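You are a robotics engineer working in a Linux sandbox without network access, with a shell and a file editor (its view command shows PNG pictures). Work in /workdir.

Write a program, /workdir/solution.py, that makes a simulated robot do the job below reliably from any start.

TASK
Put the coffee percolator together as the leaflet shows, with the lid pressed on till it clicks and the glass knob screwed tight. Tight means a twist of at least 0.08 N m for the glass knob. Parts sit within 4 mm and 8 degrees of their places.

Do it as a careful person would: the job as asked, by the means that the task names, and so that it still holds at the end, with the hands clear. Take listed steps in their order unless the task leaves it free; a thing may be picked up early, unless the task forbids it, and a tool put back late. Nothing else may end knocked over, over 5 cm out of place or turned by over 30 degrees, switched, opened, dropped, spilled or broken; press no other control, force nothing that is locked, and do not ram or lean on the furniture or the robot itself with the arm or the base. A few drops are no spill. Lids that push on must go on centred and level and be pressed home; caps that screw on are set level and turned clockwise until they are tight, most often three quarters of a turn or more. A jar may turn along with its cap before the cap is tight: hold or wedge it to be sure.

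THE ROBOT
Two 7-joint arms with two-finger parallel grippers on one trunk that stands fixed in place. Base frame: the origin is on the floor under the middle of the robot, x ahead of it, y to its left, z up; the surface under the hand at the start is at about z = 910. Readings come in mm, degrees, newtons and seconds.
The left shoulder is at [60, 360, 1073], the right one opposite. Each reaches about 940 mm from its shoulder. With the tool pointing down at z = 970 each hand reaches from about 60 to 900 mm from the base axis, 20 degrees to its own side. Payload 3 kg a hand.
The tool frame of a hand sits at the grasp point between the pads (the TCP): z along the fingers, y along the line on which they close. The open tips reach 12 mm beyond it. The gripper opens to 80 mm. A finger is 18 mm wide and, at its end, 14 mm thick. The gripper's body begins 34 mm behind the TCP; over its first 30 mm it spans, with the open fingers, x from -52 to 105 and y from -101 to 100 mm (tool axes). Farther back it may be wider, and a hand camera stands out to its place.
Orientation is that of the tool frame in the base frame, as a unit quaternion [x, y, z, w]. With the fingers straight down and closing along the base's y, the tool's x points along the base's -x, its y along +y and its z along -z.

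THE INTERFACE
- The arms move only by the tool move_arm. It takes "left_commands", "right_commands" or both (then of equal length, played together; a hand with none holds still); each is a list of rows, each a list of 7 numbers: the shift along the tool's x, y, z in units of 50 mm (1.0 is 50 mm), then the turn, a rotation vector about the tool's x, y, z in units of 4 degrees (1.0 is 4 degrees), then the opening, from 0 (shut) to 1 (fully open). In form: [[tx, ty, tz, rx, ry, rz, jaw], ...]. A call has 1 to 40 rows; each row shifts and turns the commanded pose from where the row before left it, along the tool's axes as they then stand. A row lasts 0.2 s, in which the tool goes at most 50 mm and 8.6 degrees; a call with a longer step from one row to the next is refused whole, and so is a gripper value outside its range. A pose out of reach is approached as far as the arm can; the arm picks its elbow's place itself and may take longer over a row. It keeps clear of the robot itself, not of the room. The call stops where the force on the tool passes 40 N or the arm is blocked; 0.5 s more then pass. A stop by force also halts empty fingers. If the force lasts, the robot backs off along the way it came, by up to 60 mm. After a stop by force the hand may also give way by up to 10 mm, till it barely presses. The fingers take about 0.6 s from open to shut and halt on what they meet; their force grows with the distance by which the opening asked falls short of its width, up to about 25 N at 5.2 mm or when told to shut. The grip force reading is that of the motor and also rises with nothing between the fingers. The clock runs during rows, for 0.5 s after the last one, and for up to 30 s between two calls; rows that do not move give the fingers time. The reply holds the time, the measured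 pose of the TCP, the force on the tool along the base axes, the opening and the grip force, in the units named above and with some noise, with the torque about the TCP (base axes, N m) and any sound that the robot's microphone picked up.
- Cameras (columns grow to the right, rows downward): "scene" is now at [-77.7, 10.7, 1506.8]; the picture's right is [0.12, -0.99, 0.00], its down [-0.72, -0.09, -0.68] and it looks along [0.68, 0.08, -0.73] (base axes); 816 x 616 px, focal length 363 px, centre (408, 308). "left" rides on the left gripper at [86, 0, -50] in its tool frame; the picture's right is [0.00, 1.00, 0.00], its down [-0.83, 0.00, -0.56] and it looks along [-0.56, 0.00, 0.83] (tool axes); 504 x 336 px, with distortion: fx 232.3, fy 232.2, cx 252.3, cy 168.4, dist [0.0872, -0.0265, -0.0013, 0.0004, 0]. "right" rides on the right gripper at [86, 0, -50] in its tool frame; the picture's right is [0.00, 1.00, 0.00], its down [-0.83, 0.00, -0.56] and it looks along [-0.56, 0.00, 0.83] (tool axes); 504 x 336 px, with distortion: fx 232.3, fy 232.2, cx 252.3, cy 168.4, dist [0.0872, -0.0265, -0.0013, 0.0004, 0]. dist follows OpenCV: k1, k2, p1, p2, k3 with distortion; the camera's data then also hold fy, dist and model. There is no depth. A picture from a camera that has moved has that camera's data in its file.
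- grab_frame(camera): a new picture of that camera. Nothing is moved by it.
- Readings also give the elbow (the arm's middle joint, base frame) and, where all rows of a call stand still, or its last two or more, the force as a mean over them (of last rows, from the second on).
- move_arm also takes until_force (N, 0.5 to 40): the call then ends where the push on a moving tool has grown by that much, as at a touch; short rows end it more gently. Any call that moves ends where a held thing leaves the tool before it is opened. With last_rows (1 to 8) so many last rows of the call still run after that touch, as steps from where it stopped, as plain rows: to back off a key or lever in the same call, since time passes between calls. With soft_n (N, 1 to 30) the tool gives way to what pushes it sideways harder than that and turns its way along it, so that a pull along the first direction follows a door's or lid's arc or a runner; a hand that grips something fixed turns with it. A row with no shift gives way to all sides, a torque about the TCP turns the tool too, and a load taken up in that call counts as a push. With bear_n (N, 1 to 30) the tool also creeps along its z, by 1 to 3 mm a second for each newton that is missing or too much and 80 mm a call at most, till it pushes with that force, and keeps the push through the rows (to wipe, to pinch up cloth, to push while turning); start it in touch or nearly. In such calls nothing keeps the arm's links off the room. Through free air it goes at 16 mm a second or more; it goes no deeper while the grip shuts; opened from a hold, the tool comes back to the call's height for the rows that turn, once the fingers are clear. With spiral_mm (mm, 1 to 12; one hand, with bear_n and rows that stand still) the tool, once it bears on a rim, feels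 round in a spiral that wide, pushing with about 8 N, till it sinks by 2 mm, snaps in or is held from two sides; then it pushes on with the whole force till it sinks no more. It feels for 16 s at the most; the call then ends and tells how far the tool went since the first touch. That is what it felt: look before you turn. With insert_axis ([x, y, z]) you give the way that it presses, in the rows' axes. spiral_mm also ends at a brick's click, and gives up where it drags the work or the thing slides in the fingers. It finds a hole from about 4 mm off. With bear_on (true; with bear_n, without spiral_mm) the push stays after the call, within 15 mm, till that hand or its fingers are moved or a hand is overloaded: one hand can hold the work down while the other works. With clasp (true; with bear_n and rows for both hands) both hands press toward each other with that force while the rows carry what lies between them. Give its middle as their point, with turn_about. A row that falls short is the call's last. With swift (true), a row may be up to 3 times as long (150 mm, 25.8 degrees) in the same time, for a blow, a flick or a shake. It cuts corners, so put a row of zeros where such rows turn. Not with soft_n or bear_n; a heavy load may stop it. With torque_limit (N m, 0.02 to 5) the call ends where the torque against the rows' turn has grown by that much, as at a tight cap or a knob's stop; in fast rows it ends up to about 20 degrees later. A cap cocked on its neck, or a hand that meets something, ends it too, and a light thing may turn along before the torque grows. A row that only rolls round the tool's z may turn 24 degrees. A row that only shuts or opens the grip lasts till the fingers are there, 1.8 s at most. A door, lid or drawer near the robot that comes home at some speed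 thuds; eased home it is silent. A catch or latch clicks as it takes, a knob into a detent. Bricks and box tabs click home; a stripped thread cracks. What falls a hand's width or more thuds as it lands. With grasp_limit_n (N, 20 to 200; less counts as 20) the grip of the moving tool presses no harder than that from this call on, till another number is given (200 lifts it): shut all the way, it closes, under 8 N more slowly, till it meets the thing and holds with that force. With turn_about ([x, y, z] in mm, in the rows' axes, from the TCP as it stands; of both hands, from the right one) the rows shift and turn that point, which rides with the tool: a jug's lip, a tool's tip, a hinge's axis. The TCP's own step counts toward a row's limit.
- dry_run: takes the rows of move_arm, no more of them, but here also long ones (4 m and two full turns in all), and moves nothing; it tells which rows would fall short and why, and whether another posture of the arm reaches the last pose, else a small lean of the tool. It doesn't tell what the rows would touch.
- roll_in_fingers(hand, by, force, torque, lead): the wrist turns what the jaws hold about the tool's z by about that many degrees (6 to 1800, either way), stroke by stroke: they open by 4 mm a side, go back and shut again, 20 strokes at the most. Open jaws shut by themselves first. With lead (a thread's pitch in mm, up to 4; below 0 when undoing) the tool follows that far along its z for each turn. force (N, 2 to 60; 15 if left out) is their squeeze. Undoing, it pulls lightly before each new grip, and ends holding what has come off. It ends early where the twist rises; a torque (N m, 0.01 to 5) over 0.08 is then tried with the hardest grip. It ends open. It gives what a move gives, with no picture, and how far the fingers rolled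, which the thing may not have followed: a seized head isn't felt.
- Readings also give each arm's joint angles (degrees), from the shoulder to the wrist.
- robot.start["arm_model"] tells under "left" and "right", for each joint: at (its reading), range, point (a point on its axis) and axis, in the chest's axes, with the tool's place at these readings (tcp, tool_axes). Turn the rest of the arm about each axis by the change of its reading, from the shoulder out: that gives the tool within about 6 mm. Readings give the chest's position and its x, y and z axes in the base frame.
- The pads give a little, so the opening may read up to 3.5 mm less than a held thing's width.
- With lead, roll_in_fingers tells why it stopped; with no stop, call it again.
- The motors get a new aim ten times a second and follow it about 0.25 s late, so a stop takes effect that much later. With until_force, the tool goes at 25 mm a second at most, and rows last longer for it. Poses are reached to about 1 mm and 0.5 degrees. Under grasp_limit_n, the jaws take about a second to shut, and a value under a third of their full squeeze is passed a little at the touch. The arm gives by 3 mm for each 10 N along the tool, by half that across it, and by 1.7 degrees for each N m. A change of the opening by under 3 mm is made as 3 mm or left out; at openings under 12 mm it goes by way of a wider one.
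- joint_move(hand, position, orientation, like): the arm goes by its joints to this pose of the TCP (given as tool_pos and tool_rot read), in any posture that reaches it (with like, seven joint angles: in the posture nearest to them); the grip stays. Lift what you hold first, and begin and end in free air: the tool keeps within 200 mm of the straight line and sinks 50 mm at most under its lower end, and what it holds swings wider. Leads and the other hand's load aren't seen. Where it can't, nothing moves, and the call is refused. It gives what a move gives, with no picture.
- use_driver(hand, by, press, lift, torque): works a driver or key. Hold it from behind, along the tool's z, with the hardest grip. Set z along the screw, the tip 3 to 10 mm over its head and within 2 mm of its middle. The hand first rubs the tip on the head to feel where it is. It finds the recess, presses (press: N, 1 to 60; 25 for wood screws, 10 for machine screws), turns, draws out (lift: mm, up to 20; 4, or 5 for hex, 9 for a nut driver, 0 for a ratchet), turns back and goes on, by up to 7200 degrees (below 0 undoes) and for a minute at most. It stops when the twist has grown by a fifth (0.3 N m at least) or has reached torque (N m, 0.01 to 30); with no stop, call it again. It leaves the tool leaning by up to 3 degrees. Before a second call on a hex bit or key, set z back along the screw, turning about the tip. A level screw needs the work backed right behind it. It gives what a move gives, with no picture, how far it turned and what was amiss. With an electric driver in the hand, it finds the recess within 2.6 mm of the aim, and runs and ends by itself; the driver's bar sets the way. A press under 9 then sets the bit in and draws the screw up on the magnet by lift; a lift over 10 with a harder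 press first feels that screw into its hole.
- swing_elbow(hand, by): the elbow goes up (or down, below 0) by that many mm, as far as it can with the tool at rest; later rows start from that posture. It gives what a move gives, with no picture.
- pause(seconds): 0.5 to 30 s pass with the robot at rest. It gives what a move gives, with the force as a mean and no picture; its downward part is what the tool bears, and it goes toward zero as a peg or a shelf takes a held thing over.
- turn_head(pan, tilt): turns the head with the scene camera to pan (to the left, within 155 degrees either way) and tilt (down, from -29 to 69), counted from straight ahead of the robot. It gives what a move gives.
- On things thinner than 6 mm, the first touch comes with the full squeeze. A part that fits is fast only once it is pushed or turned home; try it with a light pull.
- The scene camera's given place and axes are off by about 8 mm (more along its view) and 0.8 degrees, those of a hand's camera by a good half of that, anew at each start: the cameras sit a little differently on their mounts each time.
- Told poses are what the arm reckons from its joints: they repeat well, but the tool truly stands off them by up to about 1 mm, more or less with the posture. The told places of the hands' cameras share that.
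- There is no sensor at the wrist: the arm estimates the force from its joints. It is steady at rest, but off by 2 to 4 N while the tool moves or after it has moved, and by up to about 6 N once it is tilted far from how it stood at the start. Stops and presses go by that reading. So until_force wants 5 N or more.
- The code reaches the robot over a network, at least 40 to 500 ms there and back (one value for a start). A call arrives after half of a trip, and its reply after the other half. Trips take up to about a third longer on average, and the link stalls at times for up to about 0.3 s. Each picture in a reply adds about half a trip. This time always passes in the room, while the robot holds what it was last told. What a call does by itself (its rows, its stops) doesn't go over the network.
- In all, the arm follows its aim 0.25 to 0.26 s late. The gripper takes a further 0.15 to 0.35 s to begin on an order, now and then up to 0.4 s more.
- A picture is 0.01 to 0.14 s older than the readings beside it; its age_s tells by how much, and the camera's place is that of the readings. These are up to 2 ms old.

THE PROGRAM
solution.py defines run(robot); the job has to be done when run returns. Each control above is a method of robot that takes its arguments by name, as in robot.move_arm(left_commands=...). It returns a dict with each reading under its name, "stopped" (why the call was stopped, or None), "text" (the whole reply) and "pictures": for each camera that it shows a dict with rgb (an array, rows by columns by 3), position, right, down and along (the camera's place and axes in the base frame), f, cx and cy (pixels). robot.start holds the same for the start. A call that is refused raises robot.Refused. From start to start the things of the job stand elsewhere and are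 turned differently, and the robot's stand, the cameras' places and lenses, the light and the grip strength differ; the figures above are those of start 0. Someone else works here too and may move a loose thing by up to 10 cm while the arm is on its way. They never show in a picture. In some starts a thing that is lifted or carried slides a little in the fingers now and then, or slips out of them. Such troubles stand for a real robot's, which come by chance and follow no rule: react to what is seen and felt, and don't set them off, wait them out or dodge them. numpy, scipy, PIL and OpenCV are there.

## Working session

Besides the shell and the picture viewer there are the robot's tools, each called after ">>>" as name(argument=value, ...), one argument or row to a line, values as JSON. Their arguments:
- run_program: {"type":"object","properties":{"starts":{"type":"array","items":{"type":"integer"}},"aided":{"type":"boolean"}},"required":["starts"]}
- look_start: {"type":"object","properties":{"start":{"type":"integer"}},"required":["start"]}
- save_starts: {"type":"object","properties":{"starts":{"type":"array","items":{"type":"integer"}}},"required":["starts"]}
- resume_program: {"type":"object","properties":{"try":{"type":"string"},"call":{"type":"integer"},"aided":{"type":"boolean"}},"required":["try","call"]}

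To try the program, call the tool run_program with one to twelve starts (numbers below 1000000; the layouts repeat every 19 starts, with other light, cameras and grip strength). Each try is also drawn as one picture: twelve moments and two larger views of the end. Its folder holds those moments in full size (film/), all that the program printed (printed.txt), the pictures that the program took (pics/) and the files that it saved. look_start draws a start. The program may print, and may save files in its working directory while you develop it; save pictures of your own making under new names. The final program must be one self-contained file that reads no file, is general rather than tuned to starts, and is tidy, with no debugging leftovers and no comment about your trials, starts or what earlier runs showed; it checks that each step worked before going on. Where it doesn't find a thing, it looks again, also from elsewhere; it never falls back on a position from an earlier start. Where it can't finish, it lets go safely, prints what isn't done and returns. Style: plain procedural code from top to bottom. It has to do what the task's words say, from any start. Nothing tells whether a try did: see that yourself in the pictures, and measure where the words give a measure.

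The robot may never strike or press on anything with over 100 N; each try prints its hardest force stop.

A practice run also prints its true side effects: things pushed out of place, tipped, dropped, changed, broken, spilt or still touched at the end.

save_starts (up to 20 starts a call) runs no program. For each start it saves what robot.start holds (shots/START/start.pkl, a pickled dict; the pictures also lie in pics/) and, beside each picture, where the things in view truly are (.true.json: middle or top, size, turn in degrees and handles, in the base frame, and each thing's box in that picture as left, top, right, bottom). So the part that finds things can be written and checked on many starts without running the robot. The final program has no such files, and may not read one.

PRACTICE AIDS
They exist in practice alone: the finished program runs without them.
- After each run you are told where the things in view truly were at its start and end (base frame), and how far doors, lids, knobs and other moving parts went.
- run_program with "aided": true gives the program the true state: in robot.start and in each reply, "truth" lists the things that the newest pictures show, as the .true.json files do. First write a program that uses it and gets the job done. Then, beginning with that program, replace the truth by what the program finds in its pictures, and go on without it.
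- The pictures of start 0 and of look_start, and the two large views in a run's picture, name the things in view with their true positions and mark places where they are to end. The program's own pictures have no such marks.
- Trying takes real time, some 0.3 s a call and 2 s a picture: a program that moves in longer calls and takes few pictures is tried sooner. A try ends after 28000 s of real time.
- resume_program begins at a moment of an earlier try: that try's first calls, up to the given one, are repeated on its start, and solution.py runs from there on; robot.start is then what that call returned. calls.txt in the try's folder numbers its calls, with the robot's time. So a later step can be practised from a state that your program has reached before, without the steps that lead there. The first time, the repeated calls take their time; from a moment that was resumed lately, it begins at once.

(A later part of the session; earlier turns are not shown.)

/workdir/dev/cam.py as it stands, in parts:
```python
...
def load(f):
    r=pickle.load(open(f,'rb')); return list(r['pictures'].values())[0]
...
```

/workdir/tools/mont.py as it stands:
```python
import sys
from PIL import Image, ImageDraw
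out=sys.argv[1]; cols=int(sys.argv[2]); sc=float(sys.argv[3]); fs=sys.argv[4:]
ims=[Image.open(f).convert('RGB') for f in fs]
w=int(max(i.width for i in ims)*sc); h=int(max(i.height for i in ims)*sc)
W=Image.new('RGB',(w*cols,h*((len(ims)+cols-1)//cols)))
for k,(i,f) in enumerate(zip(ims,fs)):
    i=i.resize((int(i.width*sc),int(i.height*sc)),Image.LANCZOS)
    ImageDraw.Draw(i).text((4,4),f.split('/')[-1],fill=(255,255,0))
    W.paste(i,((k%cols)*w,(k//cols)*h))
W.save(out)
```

```bash
cd /workdir && cat > tools/tab2.py <<'E'
import json,pickle,sys,numpy as np
names=['percolator pot','pump stem','basket spring','coffee basket','spreader plate','percolator lid','glass knob','percolator leaflet']
for s in range(19):
    d={}
    for c in ['scene','left','right']:
        for t in json.load(open(f'shots/{s}/pics/000_{c}.true.json'))['things']:
            d.setdefault(t['name'],t)
    out='%2d '%s
    for n in names:
        t=d.get(n)
        if t:
            x,y=t['centre'][:2]; dl=np.hypot(x-60,y-360); dr=np.hypot(x-60,y+360)
            out+='%s(%d,%d%s|%d/%d) '%(n.split()[-1][:3],x,y,(',%d'%t['yaw'] if 'pot' in n else ''),dl,dr) if 'leaf' not in n else 'L(%d,%d,%d)'%(x,y,t['yaw'])
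    print(out)
E
python tools/tab2.py; cat dev/e9.py; cat dev/e4.py; ls runs/003_start0 runs/004_start0 runs/005_start0
```

```text
 0 pot(608,112,-87|601/723) ste(489,153|476/668) spr(600,417|543/946) bas(558,308|500/833) pla(465,24|526/558) lid(631,-68|713/641) kno(526,-175|709/501) L(580,684,-87)
 1 pot(650,43,-17|669/714) ste(721,225|674/882) spr(612,194|576/782) bas(589,293|533/840) pla(693,-185|835/656) lid(620,-354|907/560) kno(573,-150|723/554) 
 2 pot(765,178,-90|728/886) ste(800,462|746/1106) spr(687,301|629/911) bas(685,407|626/989) pla(709,-5|744/739) lid(744,-164|861/711) kno(812,7|830/836) 
 3 pot(634,-4,-102|679/675) ste(544,162|522/711) spr(498,75|522/617) bas(566,296|510/828) pla(489,-53|595/527) lid(615,-227|807/570) kno(486,-338|817/426) 
 4 pot(785,83,-90|776/849) ste(821,246|769/972) spr(782,344|722/1008) bas(677,318|618/916) pla(658,45|675/722) lid(775,-253|941/722) kno(731,-133|832/708) L(740,648,-91)
 5 pot(615,116,-90|606/731) ste(496,243|451/744) spr(614,-44|685/637) bas(668,319|609/911) pla(502,-37|594/547) lid(610,-171|764/581) kno(499,131|495/658) 
 6 pot(716,-52,-93|774/724) ste(762,120|741/850) spr(661,286|605/882) bas(643,199|604/807) pla(591,-104|705/589) lid(730,-334|964/670) kno(768,-235|924/718) L(659,607,-90)
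 7 pot(633,160,145|606/773) ste(711,424|654/1019) spr(667,11|700/711) bas(563,464|513/965) pla(565,-5|623/617) lid(688,-161|815/658) kno(554,-175|728/527) 
 8 pot(754,47,6|761/804) ste(658,221|613/833) spr(732,154|702/846) bas(778,229|729/928) pla(779,-101|854/764) lid(767,-266|944/713) kno(658,-243|849/609) L(736,534,-92)
 9 pot(671,87,-77|669/757) ste(592,244|544/804) spr(537,-74|644/556) bas(523,91|535/646) pla(624,-90|721/625) lid(659,-211|827/617) kno(565,-290|823/509) 
10 pot(621,132,177|605/746) ste(570,409|512/922) spr(730,-49|784/738) bas(640,280|585/863) pla(563,13|611/626) lid(601,-249|814/552) kno(640,0|682/682) 
11 pot(613,135,-178|597/742) ste(647,434|591/987) spr(688,236|640/865) bas(590,317|531/859) pla(591,11|635/647) lid(635,-126|752/620) kno(539,-224|755/497) 
12 pot(774,118,-90|753/859) ste(763,329|703/984) spr(788,251|736/950) bas(689,438|633/1016) pla(645,169|615/788) lid(783,-64|838/781) kno(702,-188|844/664) 
13 pot(637,219,-84|593/817) ste(661,385|601/957) spr(531,295|475/806) bas(544,430|489/926) pla(573,2|625/627) lid(552,-124|690/545) kno(517,81|535/635) 
14 pot(792,-80,-95|854/783) ste(677,337|617/930) spr(700,7|730/737) bas(665,195|627/821) pla(668,-118|773/654) lid(755,-303|960/697) kno(692,104|681/784) 
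15 pot(757,144,-92|729/860) ste(785,308|726/985) spr(899,77|885/945) bas(803,442|747/1093) pla(753,-46|803/760) lid(724,-256|905/672) kno(632,47|652/702) 
16 pot(715,-41,-171|768/728) ste(676,95|670/765) spr(834,70|826/885) bas(728,225|681/887) pla(708,-201|857/667) lid(736,-380|1002/676) kno(738,-286|936/682) 
17 pot(737,111,-87|721/824) ste(616,130|601/741) spr(650,2|690/692) bas(693,313|634/923) pla(757,-98|834/744) lid(708,-248|888/657) kno(582,-271|818/529) 
18 pot(620,110,-102|613/731) ste(483,127|482/645) spr(510,244|464/753) bas(634,310|576/882) pla(515,-68|624/540) lid(511,-183|705/484) kno(630,-326|891/571) 
def run(robot):
    note(robot.start); upd(robot.start)
    D=down(); h='left'
    aim=list(pose(h))
    def mv(p,R=None,step=40,still=0,**kw):
        R=aim[1] if R is None else R; p=np.array(p,float)
        r=note(robot.move_arm(left_commands=rows_to(aim[0],aim[1],p,R,1,step)+[[0]*6+[1]]*still,**kw)); aim[:]=p,R
        q,Q=pose(h); return q-p,np.degrees(Rot.from_matrix(Q@R.T).as_rotvec())
    rng=np.random.default_rng(0)
    out=[]
    for i in range(5):
        p=np.array([560,250,1200])+rng.uniform(-60,60,3)*[1,1,.2]
        e,w=mv(p,down(rng.uniform(-30,30))); s='big %s %s'%(e.round(1),w.round(1))
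        off=np.zeros(3)
        for k in range(3):
            off-=e+off*0 if k==0 else (e+off); p=p-[0,0,3]
            e,w=mv(p+off,step=2); s+=' | %s %s'%((e+off).round(1),w.round(1)[:2])
        e,w=mv(p+off-[0,0,25],step=2,until_force=6); s+=' || %s %s'%((e+off).round(1),w.round(1)[:2])
        print(s)
    go(robot,'left',[450,190,1230],D,jaw=0.25)
    R=down(90,56)
    go(robot,'right',np.array([430,-110,1300])-R@CAM,R,still=2); shot(robot,'right','hand_side')
    go(robot,'left',[450,190,1230],down(-90),jaw=0.25,still=2); shot(robot,'right','hand_front')
    go(robot,'left',[450,190,1230],down(-90),jaw=1,still=3); shot(robot,'right','hand_front_open')
    go(robot,'right',[400,-400,1290],D)
    x,y=T['pot'][:2]; y+=1.5
    R=down(-90)
    go(robot,h,[x+49,y,1200],R,jaw=0.3); go(robot,h,[x+49,y,1070],R); shot(robot,h,'rim'); go(robot,h,[x+49,y,1033],R,step=10,until_force=8)
    jaws(robot,h,0); shot(robot,h,'rim_held')
    go(robot,h,[x+49,y+30,1033],R,step=8); shot(robot,h,'rim_drag')
    go(robot,h,[x+49+25,y+30,1033],R,step=8); shot(robot,h,'rim_drag')
    go(robot,h,[x+49-20,y+40,1033],R,step=8); shot(robot,h,'rim_drag')
    r=note(robot.pause(seconds=1)); show('pause',h,r)
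    go(robot,h,[x+49-20,y+40,1045],R,step=4); shot(robot,h,'rim_lift')
    r=note(robot.pause(seconds=1)); show('pause',h,r)
    go(robot,h,[x+49+10,y+70,1045],R,step=8); shot(robot,h,'rim_lift')
    go(robot,h,[x+49+10,y+70,1033],R,step=4); jaws(robot,h,24); go(robot,h,[x+49+10,y+70,1133],R); shot(robot,h,'rim_done')
def settle(robot,h,p,R,n=2):
    for i in range(n): go(robot,h,p,R)
def run(robot):
    note(robot.start); upd(robot.start)
    D=down(); h='left'; S['jawleft']=30/80
    go(robot,h,[608,112,1150],D); go(robot,h,[540,290,1150],D); shot(robot,h,'basket_above')
    x,y=T['basket'][:2]
    go(robot,h,[x,y,1030],D,jaw=26/80); shot(robot,h,'basket_above')
    x,y=T['basket'][:2]
    go(robot,h,[x,y,980],D); shot(robot,h,'basket_above')
    go(robot,h,[x,y,951],D,step=10,until_force=8); settle(robot,h,[x,y,951],D,1)
    jaws(robot,h,0); shot(robot,h,'basket_held')
    go(robot,h,[x,y,1120],D,step=25); shot(robot,h,'basket_up')
    go(robot,h,[660,112,1120],D,step=25); shot(robot,h,'basket_beyond')
    x,y=T['stem'][:2]
    go(robot,h,[x,y,1100],D,step=25); settle(robot,h,[x,y,1095],D); shot(robot,h,'basket_over'); shot(robot,'right','obs')
    go(robot,h,[x,y,1018],D,step=2,until_force=6); shot(robot,h,'basket_in')
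    jaws(robot,h,26)
    go(robot,h,[x,y,1090],D,step=25); shot(robot,h,'basket_left')
    go(robot,h,[x+40,y,1100],D,step=25); shot(robot,h,'basket_left')
    go(robot,h,[x,y,1200],D); go(robot,h,[560,330,1200],down(-90,25))
    h='right'
    go(robot,h,[480,-50,1150],D,jaw=0.5); shot(robot,h,'plate_above')
    x,y=T['plate'][:2]
    go(robot,h,[x,y,1100],D); go(robot,h,[x,y,960],D); shot(robot,h,'plate_above')
    x,y=T['plate'][:2]
    go(robot,h,[x,y,927],D,step=10); settle(robot,h,[x,y,927],D,1)
    jaws(robot,h,0); shot(robot,h,'plate_held')
    go(robot,h,[x,y,1090],D,step=25); shot(robot,h,'plate_up')
    x,y=T['stem'][:2]
    go(robot,h,[x+30,y,1090],D,step=25); shot(robot,h,'plate_beyond')
    go(robot,h,[x,y,1075],D,step=25); settle(robot,h,[x,y,1070],D); shot(robot,h,'plate_over'); shot(robot,'left','obs')
    go(robot,h,[x,y,1030],D,step=2,until_force=6); shot(robot,h,'plate_in')
    jaws(robot,h,30)
    go(robot,h,[x,y,1090],D,step=25); shot(robot,h,'plate_left')
    x,y=T['lid'][:2]
    go(robot,h,[x,y,1090],D,jaw=0.7); shot(robot,h,'lid_above')
    x,y=T['lid'][:2]
    go(robot,h,[x,y,980],D); shot(robot,h,'lid_above')
    go(robot,h,[x,y,941],D,step=10); settle(robot,h,[x,y,941],D,1)
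    jaws(robot,h,0); shot(robot,h,'lid_held')
    go(robot,h,[x,y,1100],D,step=25); shot(robot,h,'lid_up')
    x,y=T['pot'][:2]
    go(robot,h,[x,y,1100],D,step=25); settle(robot,h,[x,y,1085],D); shot(robot,h,'lid_over'); shot(robot,'left','obs')
    go(robot,h,[x,y,1060],D,step=1,until_force=6); shot(robot,h,'lid_on'); shot(robot,'left','obs')
    for f in (8,14,20,26,30):
        r=note(robot.move_arm(right_commands=[[0,0,0,0,0,0,0]]*6,bear_n=f)); show('bear %d'%f,h,r)
        if 'click' in r['text']: break
    shot(robot,h,'lid_on'); shot(robot,'left','obs')
    jaws(robot,h,60)
    go(robot,h,[x,y,1130],D,step=25); shot(robot,h,'lid_left')
    x,y=T['knob'][:2]
    go(robot,h,[x,y,1130],D,jaw=0.7); shot(robot,h,'knob_above')
    x,y=T['knob'][:2]
    go(robot,h,[x,y,980],D); shot(robot,h,'knob_above')
    go(robot,h,[x,y,931],D,step=10); settle(robot,h,[x,y,931],D,1)
    jaws(robot,h,0); shot(robot,h,'knob_held')
    go(robot,h,[x,y,1110],D,step=25); shot(robot,h,'knob_up')
    x,y=T['lid'][:2]
    go(robot,h,[x,y,1110],D,step=25); settle(robot,h,[x,y,1100],D); shot(robot,h,'knob_over'); shot(robot,'left','obs')
    go(robot,h,[x,y,1075],D,step=1,until_force=6); shot(robot,h,'knob_on'); shot(robot,'left','obs')
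runs/003_start0:
basket_a.pkl
basket_a.png
basket_b.pkl
basket_b.png
basket_c.pkl
basket_c.png
calls.txt
film
film.png
knob_a.pkl
knob_a.png
knob_b.pkl
knob_b.png
knob_c.pkl
knob_c.png
lid_a.pkl
lid_a.png
lid_b.pkl
lid_b.png
lid_c.pkl
lid_c.png
pics
plate_a.pkl
plate_a.png
plate_b.pkl
plate_b.png
plate_c.pkl
plate_c.png
pot_a.pkl
pot_a.png
pot_b.pkl
pot_b.png
printed.txt
solution.py
spring_a.pkl
spring_a.png
spring_b.pkl
spring_b.png
spring_c.pkl
spring_c.png
stem_a.pkl
stem_a.png
stem_c.pkl
stem_c.png

runs/004_start0:
00_stem_above.pkl
00_stem_above.png
01_stem_above2.pkl
01_stem_above2.png
02_stem_held.pkl
02_stem_held.png
03_stem_up.pkl
03_stem_up.png
04_stem_over.pkl
04_stem_over.png
05_obs.pkl
05_obs.png
06_stem_in.pkl
06_stem_in.png
07_stem_left.pkl
07_stem_left.png
08_obs.pkl
08_obs.png
09_stem_left2.pkl
09_stem_left2.png
10_stem_left3.pkl
10_stem_left3.png
11_stem_left4.pkl
11_stem_left4.png
12_spring_above.pkl
12_spring_above.png
13_spring_above.pkl
13_spring_above.png
14_spring_above.pkl
14_spring_above.png
15_spring_held.pkl
15_spring_held.png
16_spring_up.pkl
16_spring_up.png
17_spring_over.pkl
17_spring_over.png
18_spring_over.pkl
18_spring_over.png
19_obs.pkl
19_obs.png
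20_spring_in.pkl
20_spring_in.png
21_spring_rel.pkl
21_spring_rel.png
22_spring_left.pkl
22_spring_left.png
calls.txt
film
film.png
pics
printed.txt
solution.py

runs/005_start0:
00_basket_above.pkl
00_basket_above.png
01_basket_above.pkl
01_basket_above.png
02_basket_above.pkl
02_basket_above.png
03_basket_held.pkl
03_basket_held.png
04_basket_up.pkl
04_basket_up.png
05_basket_beyond.pkl
05_basket_beyond.png
06_basket_over.pkl
06_basket_over.png
07_obs.pkl
07_obs.png
08_basket_in.pkl
08_basket_in.png
09_basket_left.pkl
09_basket_left.png
10_basket_left.pkl
10_basket_left.png
11_plate_above.pkl
11_plate_above.png
12_plate_above.pkl
12_plate_above.png
13_plate_held.pkl
13_plate_held.png
14_plate_up.pkl
14_plate_up.png
15_plate_beyond.pkl
15_plate_beyond.png
16_plate_over.pkl
16_plate_over.png
17_obs.pkl
17_obs.png
18_plate_in.pkl
18_plate_in.png
19_plate_left.pkl
19_plate_left.png
20_lid_above.pkl
20_lid_above.png
21_lid_above.pkl
21_lid_above.png
22_lid_held.pkl
22_lid_held.png
23_lid_up.pkl
23_lid_up.png
24_lid_over.pkl
24_lid_over.png
25_obs.pkl
25_obs.png
26_lid_on.pkl
26_lid_on.png
27_obs.pkl
27_obs.png
28_lid_on.pkl
28_lid_on.png
29_obs.pkl
29_obs.png
30_lid_left.pkl
30_lid_left.png
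31_knob_above.pkl
31_knob_above.png
32_knob_above.pkl
32_knob_above.png
33_knob_held.pkl
33_knob_held.png
34_knob_up.pkl
34_knob_up.png
35_knob_over.pkl
35_knob_over.png
36_obs.pkl
36_obs.png
37_knob_on.pkl
37_knob_on.png
38_obs.pkl
38_obs.png
calls.txt
film
film.png
pics
printed.txt
solution.py
```

View /workdir/start0/pics/000_scene.png

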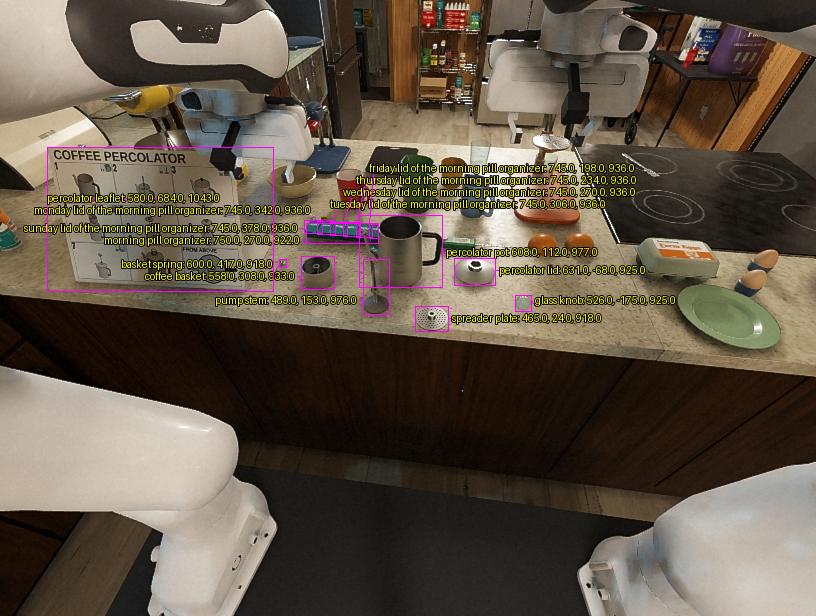

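View /workdir/view/m12.png

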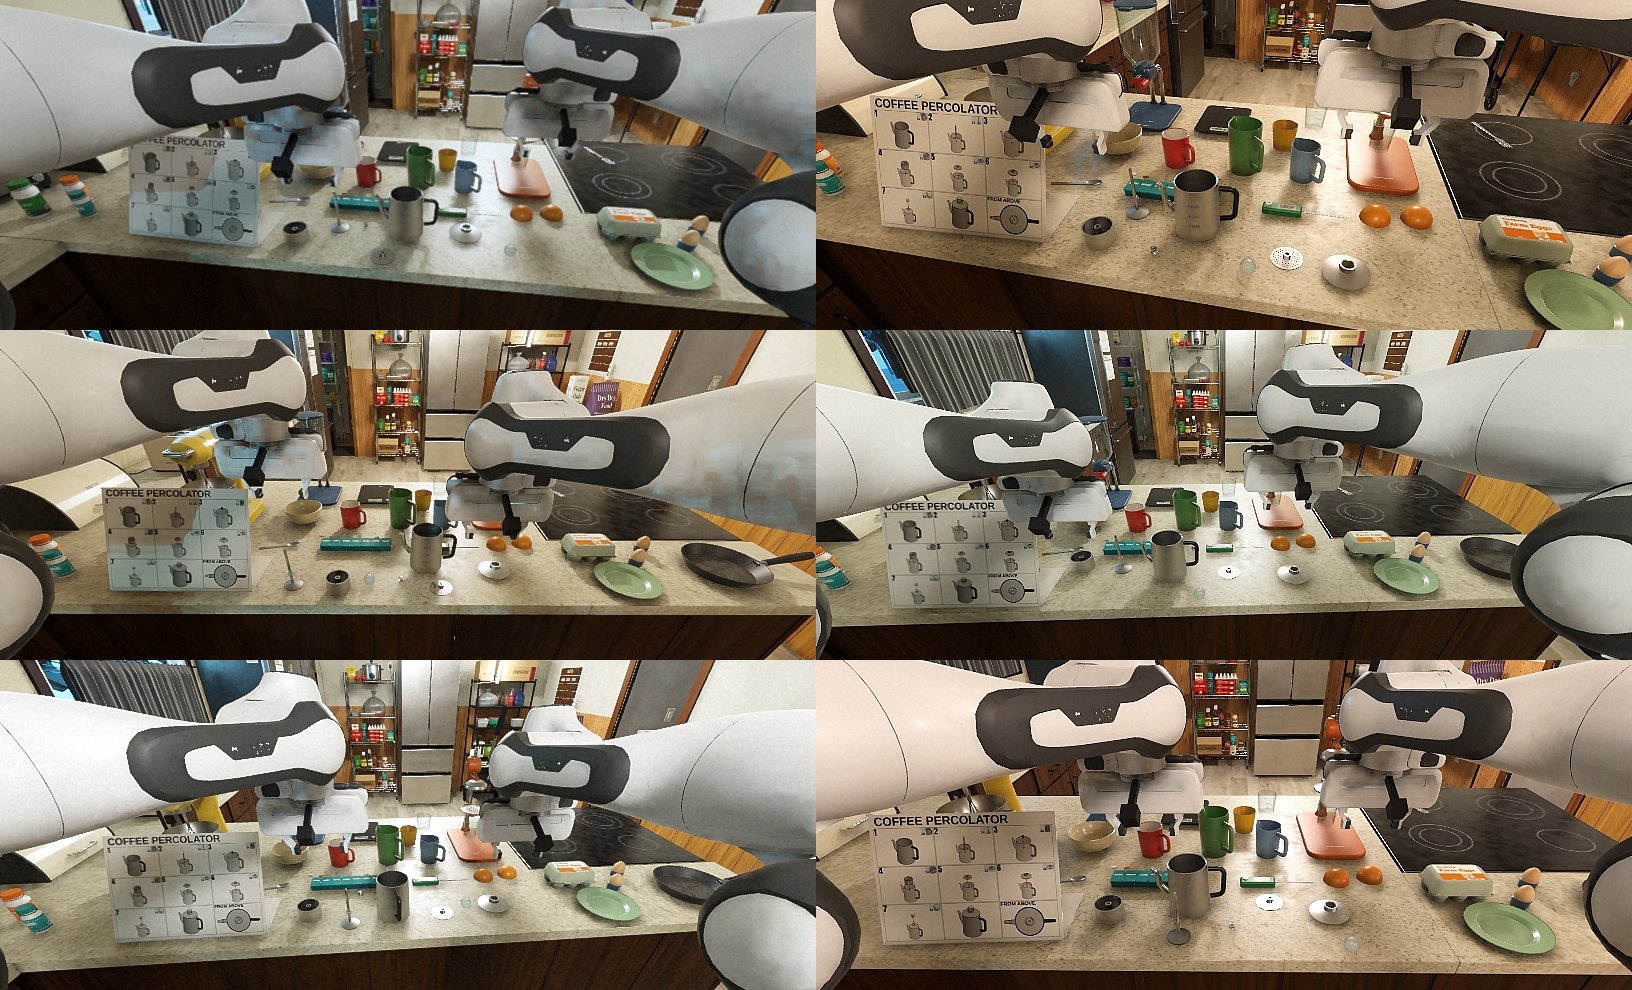

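```bash
cd /workdir && ls runs/002_start0 runs/002_start0/pics | head -60; cat dev/e1.py; d=runs/005_start0; python tools/mont.py view/a.png 4 0.8 $d/00_*.png $d/02_*.png $d/04_*.png $d/06_*.png $d/09_*.png $d/11_*.png $d/14_*.png $d/19_*.png $d/20_*.png $d/23_*.png $d/30_*.png $d/31_*.png $d/34_*.png runs/004_start0/03_*.png runs/004_start0/13_*.png runs/004_start0/17_*.png
```

```text
runs/002_start0:
calls.txt
film
film.png
leaf_0.pkl
leaf_0.png
leaf_1.pkl
leaf_1.png
leaf_2.pkl
leaf_2.png
leaf_3.pkl
leaf_3.png
leaf_4.pkl
leaf_4.png
leaf_5.pkl
leaf_5.png
leaf_6.pkl
leaf_6.png
leaf_7.pkl
leaf_7.png
leaf_8.pkl
leaf_8.png
leaf_all.pkl
leaf_all.png
pics
printed.txt
solution.py

runs/002_start0/pics:
000_left.json
000_left.png
000_right.json
000_right.png
000_scene.json
000_scene.png
003_left.json
003_left.png
006_left.json
006_left.png
008_left.json
008_left.png
010_left.json
010_left.png
013_left.json
013_left.png
015_left.json
015_left.png
017_left.json
017_left.png
020_left.json
020_left.png
022_left.json
022_left.png
024_left.json
024_left.png
def run(robot):
    note(robot.start)
    print(robot.start.keys())
    print(robot.start.get('truth'))
    print([a for a in dir(robot)])
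    R=down(3,35)
    r=go(robot,'left',[380,420,1250],R)
    print(r['text'])
    go(robot,'left',np.array([280,680,1160])-R@CAM,R)
    r=shot(robot,'left','leaf_all')
    print(r.keys()); print(r['text'])
    k=0
    for z,x in ((1170,420),(1090,385),(1020,355)):
        for y in (810,680,550):
            go(robot,'left',np.array([x,y,z])-R@CAM,R)
            shot(robot,'left','leaf_%d'%k); k+=1
```

View /workdir/view/a.png

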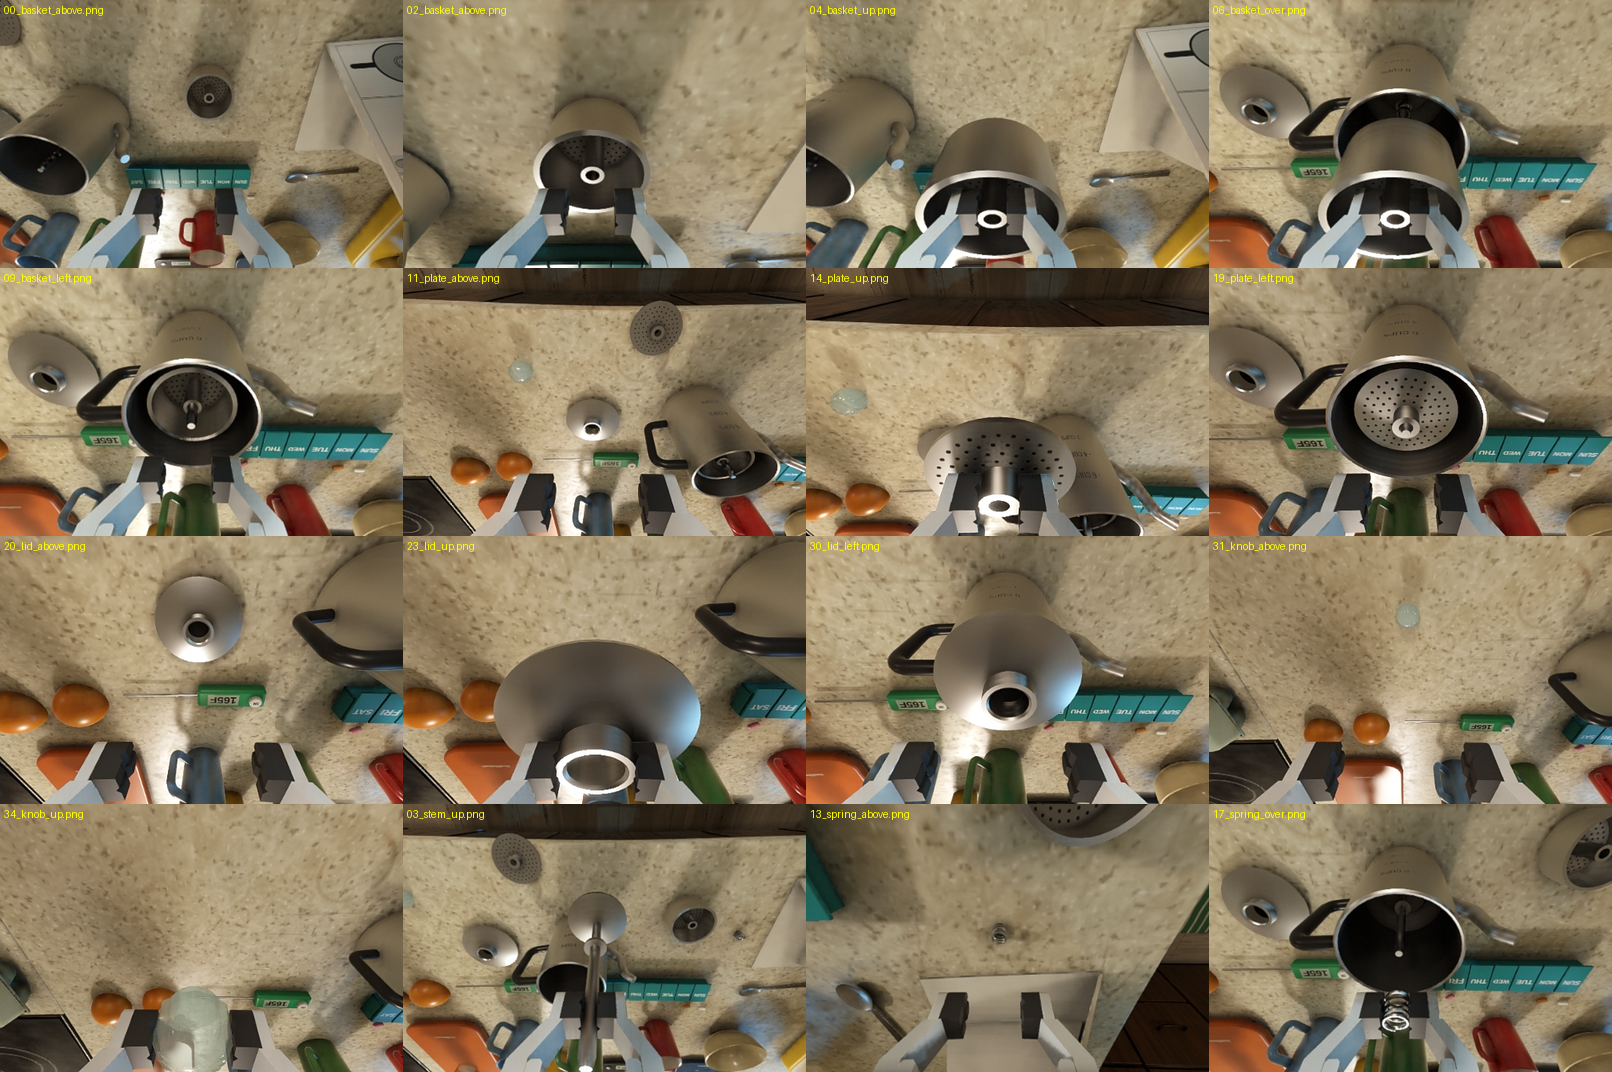

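```bash
cd /workdir && df -h . | tail -1 && mkdir -p src && cat > src/10_motion.py <<'E'
import cv2
import numpy as np
from scipy.optimize import least_squares
from scipy.spatial.transform import Rotation

COUNTER = 910.0
SIDE = {'left': 1, 'right': -1}
SHOULDER = {hand: np.array([60.0, 360.0 * side, 1073.0]) for hand, side in SIDE.items()}
CAMERA_IN_TOOL = np.array([86.0, 0.0, -50.0])
UP = np.array([0.0, 0.0, 1.0])
ARM = {}


# ---------------------------------------------------------------- moving the arms

def tool_axes(yaw, tilt):
    """Fingers down, the camera looking toward yaw; tilt swings the fingers toward yaw."""
    return Rotation.from_euler('ZY', [yaw, -tilt], degrees=True).as_matrix() @ np.diag([-1.0, 1.0, -1.0])


def turn_between(first, second):
    return Rotation.from_matrix(first.T @ second).as_rotvec(degrees=True)


def heading(degrees):
    return np.array([np.cos(np.radians(degrees)), np.sin(np.radians(degrees)), 0.0])


def bearing(origin, point):
    return np.degrees(np.arctan2(point[1] - origin[1], point[0] - origin[0]))


def wrapped(degrees):
    return (degrees + 180) % 360 - 180


def take_readings(hand, reply, trust=1.0):
    """Note the readings and draw the reckoned commanded pose toward the measured one."""
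    arm = ARM[hand]
    arm['at'] = np.array(reply[hand + '_tool_pos'], float)
    arm['axes'] = Rotation.from_quat(reply[hand + '_tool_rot']).as_matrix()
    arm['width'] = reply[hand + '_grip_width']
    arm['force'] = np.array(reply[hand + '_contact_force'], float)
    slack = turn_between(arm['aim_axes'], arm['axes'])
    if np.linalg.norm(arm['at'] - arm['aim']) > 2.5 or np.linalg.norm(slack) > 2:
        trust = 1.0
    arm['aim'] = arm['aim'] + trust * (arm['at'] - arm['aim'])
    arm['aim_axes'] = arm['aim_axes'] @ Rotation.from_rotvec(trust * slack, degrees=True).as_matrix()
    arm['yaw'] += wrapped(bearing((0, 0), arm['aim_axes'][:, 1]) - 90 - arm['yaw'])
    arm['tilt'] = np.degrees(np.arcsin(-arm['aim_axes'][2, 0]))


def move(robot, hand, goal, yaw=None, tilt=None, step=45.0, **options):
    """Straight line to goal with an even turn; returns the last reply."""
    arm = ARM[hand]
    start = np.r_[arm['aim'], arm['yaw'], arm['tilt']]
    end = np.r_[goal, arm['yaw'] if yaw is None else yaw, arm['tilt'] if tilt is None else tilt]
    count = int(max(np.linalg.norm((end - start)[:3]) / step, np.linalg.norm((end - start)[3:]) / 6.5)) + 1
    poses = np.linspace(start, end, count + 1)[1:]
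    for first in range(0, count, 39):
        rows = []
        for pose in poses[first:first + 39]:
            axes = tool_axes(*pose[3:])
            turn = np.clip(turn_between(arm['aim_axes'], axes), -8, 8)
            rows.append([*((pose[:3] - arm['aim']) @ arm['aim_axes'] / 50), *(turn / 4), arm['jaw'] / 80])
            arm.update(aim=pose[:3], aim_axes=axes, yaw=pose[3])
        rows.append([0] * 6 + [arm['jaw'] / 80])
        reply = robot.move_arm(**{hand + '_commands': np.array(rows, float).tolist()}, **options)
        take_readings(hand, reply, 1.0 if reply['stopped'] else 0.25)
        if reply['stopped']:
            break
    return reply


def set_jaws(robot, hand, opening):
    ARM[hand]['jaw'] = opening
    reply = robot.move_arm(**{hand + '_commands': [[0.0] * 6 + [opening / 80]] * 3})
    take_readings(hand, reply, 0.0)
    return ARM[hand]['width']


def wake_arms(robot):
    for hand in SIDE:
        ARM[hand] = dict(aim=np.zeros(3), aim_axes=np.eye(3), yaw=0.0, jaw=80.0, holds=None, fix=np.zeros(6))
        take_readings(hand, robot.start)
E
cat > dev/devlib.py <<'E'

import pickle
NAMES={'percolator pot':'pot','pump stem':'stem','basket spring':'spring','coffee basket':'basket','spreader plate':'plate','percolator lid':'lid','glass knob':'knob','percolator leaflet':'leaflet'}
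TRUE={}
DEV={'n':0,'log':open('log.txt','w')}
def log(*a):
    print(*a,file=DEV['log'],flush=True)
def upd(r,name=''):
    for x in r.get('truth') or []:
        if x['name'] in NAMES:
            k=NAMES[x['name']]; v=x['centre']+[x['tilt'],x['yaw']]
            if TRUE.get(k)!=v: log('   truth',name,k,v,x['foot_top_z'])
            TRUE[k]=v
class Spy:
    def __init__(s,robot):
        s.robot=robot; s.start=robot.start; s.Refused=robot.Refused; s.k=0; upd(robot.start)
    def __getattr__(s,name):
        def call(**kw):
            r=getattr(s.robot,name)(**kw); s.k+=1
            if name=='grab_frame':
                cam=kw['camera']; pic=dict(r['pictures'][cam]); pic['png']=cv2.imencode('.png',pic.pop('rgb'))[1]
                tag='%03d_%s'%(s.k,cam[0]); log(s.k,'shot',tag,DEV.get('tag','')); upd(r,tag)
                pickle.dump(dict(pic=pic,truth=r.get('truth'),TRUE=dict(TRUE),tag=DEV.get('tag',''),hand=cam,arm={k:v for k,v in ARM.get(cam,{}).items()}),open(tag+'.pkl','wb'))
            else:
                h=kw.get('hand') or ('left' if 'left_commands' in kw else 'right')
                extra=[l for l in r['text'].split('\n') if not l.startswith(('time_s','left_','right_','chest','head','left joints','right joints'))]
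                if h+'_tool_pos' in r:
                    R=Rotation.from_quat(r[h+'_tool_rot']).as_matrix()
                    log(s.k,name[:4],h[0],r[h+'_tool_pos'],'y%.0f t%.1f r%.1f'%(bearing((0,0),R[:,1])-90,np.degrees(np.arcsin(-R[2,0])),np.degrees(np.arcsin(R[2,1]))),'F',r[h+'_contact_force'],'Tz',r[h+'_wrist_torque'][2],'w',r[h+'_grip_width'],'t',r['time_s'],{k:v for k,v in kw.items() if 'commands' not in k} or '',extra or '')
                else: log(s.k,name,extra)
            return r
        return call
def shot(robot,hand,tag):
    DEV['tag']=tag
    return robot.grab_frame(camera=hand)['pictures'][hand]
E
cat > dev/e10.py <<'E'
def run(robot):
    robot=Spy(robot); wake_arms(robot)
    for hand,s in SIDE.items():
        move(robot,hand,[*ARM[hand]['at'][:2],1240]); move(robot,hand,[400,s*480,1260],0,0)
    for hand,s in SIDE.items():
        for x,y,yaw,tilt in ((470,250,0,-5),(620,180,70,-15),(560,60,-10,-25),(640,50,-90,-15),(620,330,-90,-25),(690,260,-180,-10),(790,150,-190,-32)):
            move(robot,hand,[x,s*y+30,1225],s*yaw,tilt); shot(robot,hand,'survey')
        move(robot,hand,[400,s*480,1260],0,0)
    pot=np.array(TRUE['pot'][:2]+[0.]); hand='left' if pot[1]>0 else 'right'; s=SIDE[hand]
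    set_jaws(robot,hand,24)
    for z in (1200,1130,1080):
        pot=np.array(TRUE['pot'][:2]+[0.])-1.5*heading(TRUE['pot'][4])
        b=bearing(SHOULDER[hand],pot); a=b+180
        if abs(wrapped(2*(a-TRUE['pot'][4])))<70: a+=s*40
        yaw=a-180-s*90; rim=pot+49*heading(a)
        move(robot,hand,rim+UP*z,yaw,0); shot(robot,hand,'rim')
    if np.linalg.norm(pot[:2]-TRUE['pot'][:2])>4: return
    if move(robot,hand,rim+UP*1042,step=5,until_force=8)['stopped']: return
    set_jaws(robot,hand,0); robot.pause(seconds=1); shot(robot,hand,'rim_held')
    for d in ([-30,0,0],[-30,30,0],[0,30,0],[0,0,0],[0,0,15],[-20,20,15],[-20,20,50],[0,0,50],[0,0,15],[0,0,0]):
        move(robot,hand,rim+UP*1042+d,step=8); robot.pause(seconds=1); shot(robot,hand,'rim_drag')
    set_jaws(robot,hand,24); move(robot,hand,rim+UP*1120); shot(robot,hand,'rim_done')
E
cat src/10_motion.py dev/devlib.py dev/e10.py > solution.py; python -c "import ast;ast.parse(open('solution.py').read())"
```

```text
/dev/vda        252G  1.6G   80G   2% /
```

>>> run_program(
  starts=[4,12,15],
  aided=true,
)

```text
start 4: the program ran to its end; ended at 136 s after 78 calls; force stops 0; side effects: none; picture: runs/011_start4/film.png
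truly, at the start (base frame, mm): percolator pot middle [785.0, 83.0, 977.0], turned -90.0 degrees; pump stem middle [821.0, 246.0, 976.0], turned -111.0 degrees; basket spring middle [782.0, 344.0, 918.0], turned -113.0 degrees; coffee basket middle [677.0, 318.0, 933.0], turned -142.0 degrees; spreader plate middle [658.0, 45.0, 918.0], turned 76.0 degrees; percolator lid middle [775.0, -253.0, 925.0], turned -137.0 degrees; glass knob middle [731.0, -133.0, 925.0], turned 146.0 degrees; percolator leaflet middle [740.0, 648.0, 1043.0], turned -91.0 degrees; sunday lid of the morning pill organizer middle [895.0, 328.0, 936.0], turned to -0.0 degrees (shut 0.0, open 110.0); monday lid of the morning pill organizer middle [895.0, 292.0, 936.0], turned to -0.0 degrees (shut 0.0, open 110.0); tuesday lid of the morning pill organizer middle [895.0, 256.0, 936.0], turned to -0.0 degrees (shut 0.0, open 110.0); wednesday lid of the morning pill organizer middle [895.0, 220.0, 936.0], turned to -0.0 degrees (shut 0.0, open 110.0); thursday lid of the morning pill organizer middle [895.0, 184.0, 936.0], turned to -0.0 degrees (shut 0.0, open 110.0); morning pill organizer middle [900.0, 220.0, 922.0], turned -90.0 degrees; teaspoon middle [900.0, 501.0, 914.0], turned -80.0 degrees; friday lid of the morning pill organizer middle [895.0, 148.0, 936.0], turned to -0.0 degrees (shut 0.0, open 110.0)
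truly, at the end (base frame, mm): percolator pot middle [786.0, 82.0, 977.0], turned -91.0 degrees; pump stem middle [821.0, 246.0, 976.0], turned -111.0 degrees; basket spring middle [782.0, 344.0, 918.0], turned -113.0 degrees; coffee basket middle [677.0, 318.0, 933.0], turned -142.0 degrees; spreader plate middle [658.0, 45.0, 918.0], turned 76.0 degrees; percolator lid middle [775.0, -253.0, 925.0], turned -137.0 degrees; glass knob middle [731.0, -133.0, 925.0], turned 146.0 degrees; saturday lid of the morning pill organizer middle [895.0, 112.0, 936.0], turned to -0.0 degrees (shut 0.0, open 110.0); friday lid of the morning pill organizer middle [895.0, 148.0, 936.0], turned to -0.0 degrees (shut 0.0, open 110.0); thursday lid of the morning pill organizer middle [895.0, 184.0, 936.0], turned to -0.0 degrees (shut 0.0, open 110.0); wednesday lid of the morning pill organizer middle [895.0, 220.0, 936.0], turned to -0.0 degrees (shut 0.0, open 110.0); thermometer button middle [890.0, -36.0, 933.0], slid to -0.0 (shut 0.0, open 4.0); morning pill organizer middle [900.0, 220.0, 922.0], turned -90.0 degrees; tuesday lid of the morning pill organizer middle [895.0, 256.0, 936.0], turned to -0.0 degrees (shut 0.0, open 110.0); probe thermometer middle [890.0, -125.0, 920.0], turned -90.0 degrees; monday lid of the morning pill organizer middle [895.0, 292.0, 936.0], turned to -0.0 degrees (shut 0.0, open 110.0)
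truly, parts that move: sunday lid of the morning pill organizer turns from 0 (shut) to 110 (open) degrees: -0 at the start, -0 to -0 on the way, -0 at the end; monday lid of the morning pill organizer turns from 0 (shut) to 110 (open) degrees: -0 at the start, -0 to -0 on the way, -0 at the end; tuesday lid of the morning pill organizer turns from 0 (shut) to 110 (open) degrees: -0 at the start, -0 to -0 on the way, -0 at the end; wednesday lid of the morning pill organizer turns from 0 (shut) to 110 (open) degrees: -0 at the start, -0 to -0 on the way, -0 at the end; thursday lid of the morning pill organizer turns from 0 (shut) to 110 (open) degrees: -0 at the start, -0 to -0 on the way, -0 at the end; friday lid of the morning pill organizer turns from 0 (shut) to 110 (open) degrees: -0 at the start, -0 to -0 on the way, -0 at the end; thermometer button slides from 0 (shut) to 4 (open) mm: -0 at the start, -0 to -0 on the way, -0 at the end; saturday lid of the morning pill organizer turns from 0 (shut) to 110 (open) degrees: -0 at the start, -0 to -0 on the way, -0 at the end

start 12: the program ran to its end; ended at 147 s after 78 calls; force stops 0; side effects: none; picture: runs/011_start12/film.png
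truly, at the start (base frame, mm): percolator pot middle [774.0, 118.0, 977.0], turned -90.0 degrees; pump stem middle [763.0, 329.0, 976.0], turned 45.0 degrees; basket spring middle [788.0, 251.0, 918.0], turned 54.0 degrees; coffee basket middle [689.0, 438.0, 933.0], turned -1.0 degrees; spreader plate middle [645.0, 169.0, 918.0], turned -120.0 degrees; percolator lid middle [783.0, -64.0, 925.0], turned -85.0 degrees; glass knob middle [702.0, -188.0, 925.0], turned 80.0 degrees; orange half middle [915.0, -250.0, 928.0], turned -90.0 degrees
truly, at the end (base frame, mm): percolator pot middle [775.0, 116.0, 977.0], turned -91.0 degrees; pump stem middle [763.0, 329.0, 976.0], turned 45.0 degrees; coffee basket middle [689.0, 438.0, 933.0], turned -1.0 degrees; spreader plate middle [645.0, 169.0, 918.0], turned -120.0 degrees; percolator lid middle [783.0, -64.0, 925.0], turned -85.0 degrees; glass knob middle [702.0, -188.0, 925.0], turned 80.0 degrees; saturday lid of the morning pill organizer middle [895.0, 162.0, 936.0], turned to -0.0 degrees (shut 0.0, open 110.0); friday lid of the morning pill organizer middle [895.0, 198.0, 936.0], turned to -0.0 degrees (shut 0.0, open 110.0); thursday lid of the morning pill organizer middle [895.0, 234.0, 936.0], turned to -0.0 degrees (shut 0.0, open 110.0); thermometer button middle [890.0, 14.0, 933.0], slid to -0.0 (shut 0.0, open 4.0); wednesday lid of the morning pill organizer middle [895.0, 270.0, 936.0], turned to -0.0 degrees (shut 0.0, open 110.0); morning pill organizer middle [900.0, 270.0, 922.0], turned -90.0 degrees; tuesday lid of the morning pill organizer middle [895.0, 306.0, 936.0], turned to -0.0 degrees (shut 0.0, open 110.0); probe thermometer middle [890.0, -75.0, 920.0], turned -90.0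 degrees; monday lid of the morning pill organizer middle [895.0, 342.0, 936.0], turned to -0.0 degrees (shut 0.0, open 110.0); pink tablet middle [970.0, 200.0, 913.0], turned -50.0 degrees
truly, parts that move: friday lid of the morning pill organizer turns from 0 (shut) to 110 (open) degrees: -0 at the start, -0 to -0 on the way, -0 at the end; thursday lid of the morning pill organizer turns from 0 (shut) to 110 (open) degrees: -0 at the start, -0 to -0 on the way, -0 at the end; saturday lid of the morning pill organizer turns from 0 (shut) to 110 (open) degrees: -0 at the start, -0 to -0 on the way, -0 at the end; wednesday lid of the morning pill organizer turns from 0 (shut) to 110 (open) degrees: -0 at the start, -0 to -0 on the way, -0 at the end; tuesday lid of the morning pill organizer turns from 0 (shut) to 110 (open) degrees: -0 at the start, -0 to -0 on the way, -0 at the end; monday lid of the morning pill organizer turns from 0 (shut) to 110 (open) degrees: -0 at the start, -0 to -0 on the way, -0 at the end; sunday lid of the morning pill organizer turns from 0 (shut) to 110 (open) degrees: -0 at the start, -0 to -0 on the way, -0 at the end; thermometer button slides from 0 (shut) to 4 (open) mm: -0 at the start, -0 to -0 on the way, -0 at the end

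start 15: the program ran to its end; ended at 123 s after 78 calls; force stops 0; side effects: none; picture: runs/011_start15/film.png
truly, at the start (base frame, mm): percolator pot middle [757.0, 144.0, 977.0], turned -92.0 degrees; pump stem middle [785.0, 308.0, 976.0], turned 115.0 degrees; basket spring middle [899.0, 77.0, 918.0], turned -118.0 degrees; coffee basket middle [803.0, 442.0, 933.0], turned -172.0 degrees; spreader plate middle [753.0, -46.0, 918.0], turned 150.0 degrees; percolator lid middle [724.0, -256.0, 925.0], turned 174.0 degrees; glass knob middle [632.0, 47.0, 925.0], turned 12.0 degrees; tuesday lid of the morning pill organizer middle [895.0, 306.0, 936.0], turned to -0.0 degrees (shut 0.0, open 110.0); monday lid of the morning pill organizer middle [895.0, 342.0, 936.0], turned to -0.0 degrees (shut 0.0, open 110.0); wednesday lid of the morning pill organizer middle [895.0, 270.0, 936.0], turned to -0.0 degrees (shut 0.0, open 110.0); sunday lid of the morning pill organizer middle [895.0, 378.0, 936.0], turned to -0.0 degrees (shut 0.0, open 110.0); thursday lid of the morning pill organizer middle [895.0, 234.0, 936.0], turned to -0.0 degrees (shut 0.0, open 110.0)
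truly, at the end (base frame, mm): percolator pot middle [758.0, 142.0, 977.0], turned -95.0 degrees; pump stem middle [785.0, 308.0, 976.0], turned 115.0 degrees; basket spring middle [899.0, 77.0, 918.0], turned -118.0 degrees; coffee basket middle [803.0, 442.0, 933.0], turned -172.0 degrees; spreader plate middle [753.0, -46.0, 918.0], turned 150.0 degrees; percolator lid middle [724.0, -256.0, 925.0], turned 174.0 degrees; glass knob middle [632.0, 47.0, 925.0], turned 12.0 degrees; saturday lid of the morning pill organizer middle [895.0, 162.0, 936.0], turned to -0.0 degrees (shut 0.0, open 110.0); friday lid of the morning pill organizer middle [895.0, 198.0, 936.0], turned to -0.0 degrees (shut 0.0, open 110.0); thursday lid of the morning pill organizer middle [895.0, 234.0, 936.0], turned to -0.0 degrees (shut 0.0, open 110.0); wednesday lid of the morning pill organizer middle [895.0, 270.0, 936.0], turned to -0.0 degrees (shut 0.0, open 110.0); morning pill organizer middle [900.0, 270.0, 922.0], turned -90.0 degrees; tuesday lid of the morning pill organizer middle [895.0, 306.0, 936.0], turned to -0.0 degrees (shut 0.0, open 110.0); thermometer button middle [890.0, 14.0, 933.0], slid to -0.0 (shut 0.0, open 4.0); monday lid of the morning pill organizer middle [895.0, 342.0, 936.0], turned to -0.0 degrees (shut 0.0, open 110.0); probe thermometer middle [890.0, -75.0, 920.0], turned -90.0 degrees
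truly, parts that move: tuesday lid of the morning pill organizer turns from 0 (shut) to 110 (open) degrees: -0 at the start, -0 to -0 on the way, -0 at the end; monday lid of the morning pill organizer turns from 0 (shut) to 110 (open) degrees: -0 at the start, -0 to -0 on the way, -0 at the end; wednesday lid of the morning pill organizer turns from 0 (shut) to 110 (open) degrees: -0 at the start, -0 to -0 on the way, -0 at the end; sunday lid of the morning pill organizer turns from 0 (shut) to 110 (open) degrees: -0 at the start, -0 to -0 on the way, -0 at the end; thursday lid of the morning pill organizer turns from 0 (shut) to 110 (open) degrees: -0 at the start, -0 to -0 on the way, -0 at the end; friday lid of the morning pill organizer turns from 0 (shut) to 110 (open) degrees: -0 at the start, -0 to -0 on the way, -0 at the end; saturday lid of the morning pill organizer turns from 0 (shut) to 110 (open) degrees: -0 at the start, -0 to -0 on the way, -0 at the end; thermometer button slides from 0 (shut) to 4 (open) mm: -0 at the start, -0 to -0 on the way, -0 at the end
```

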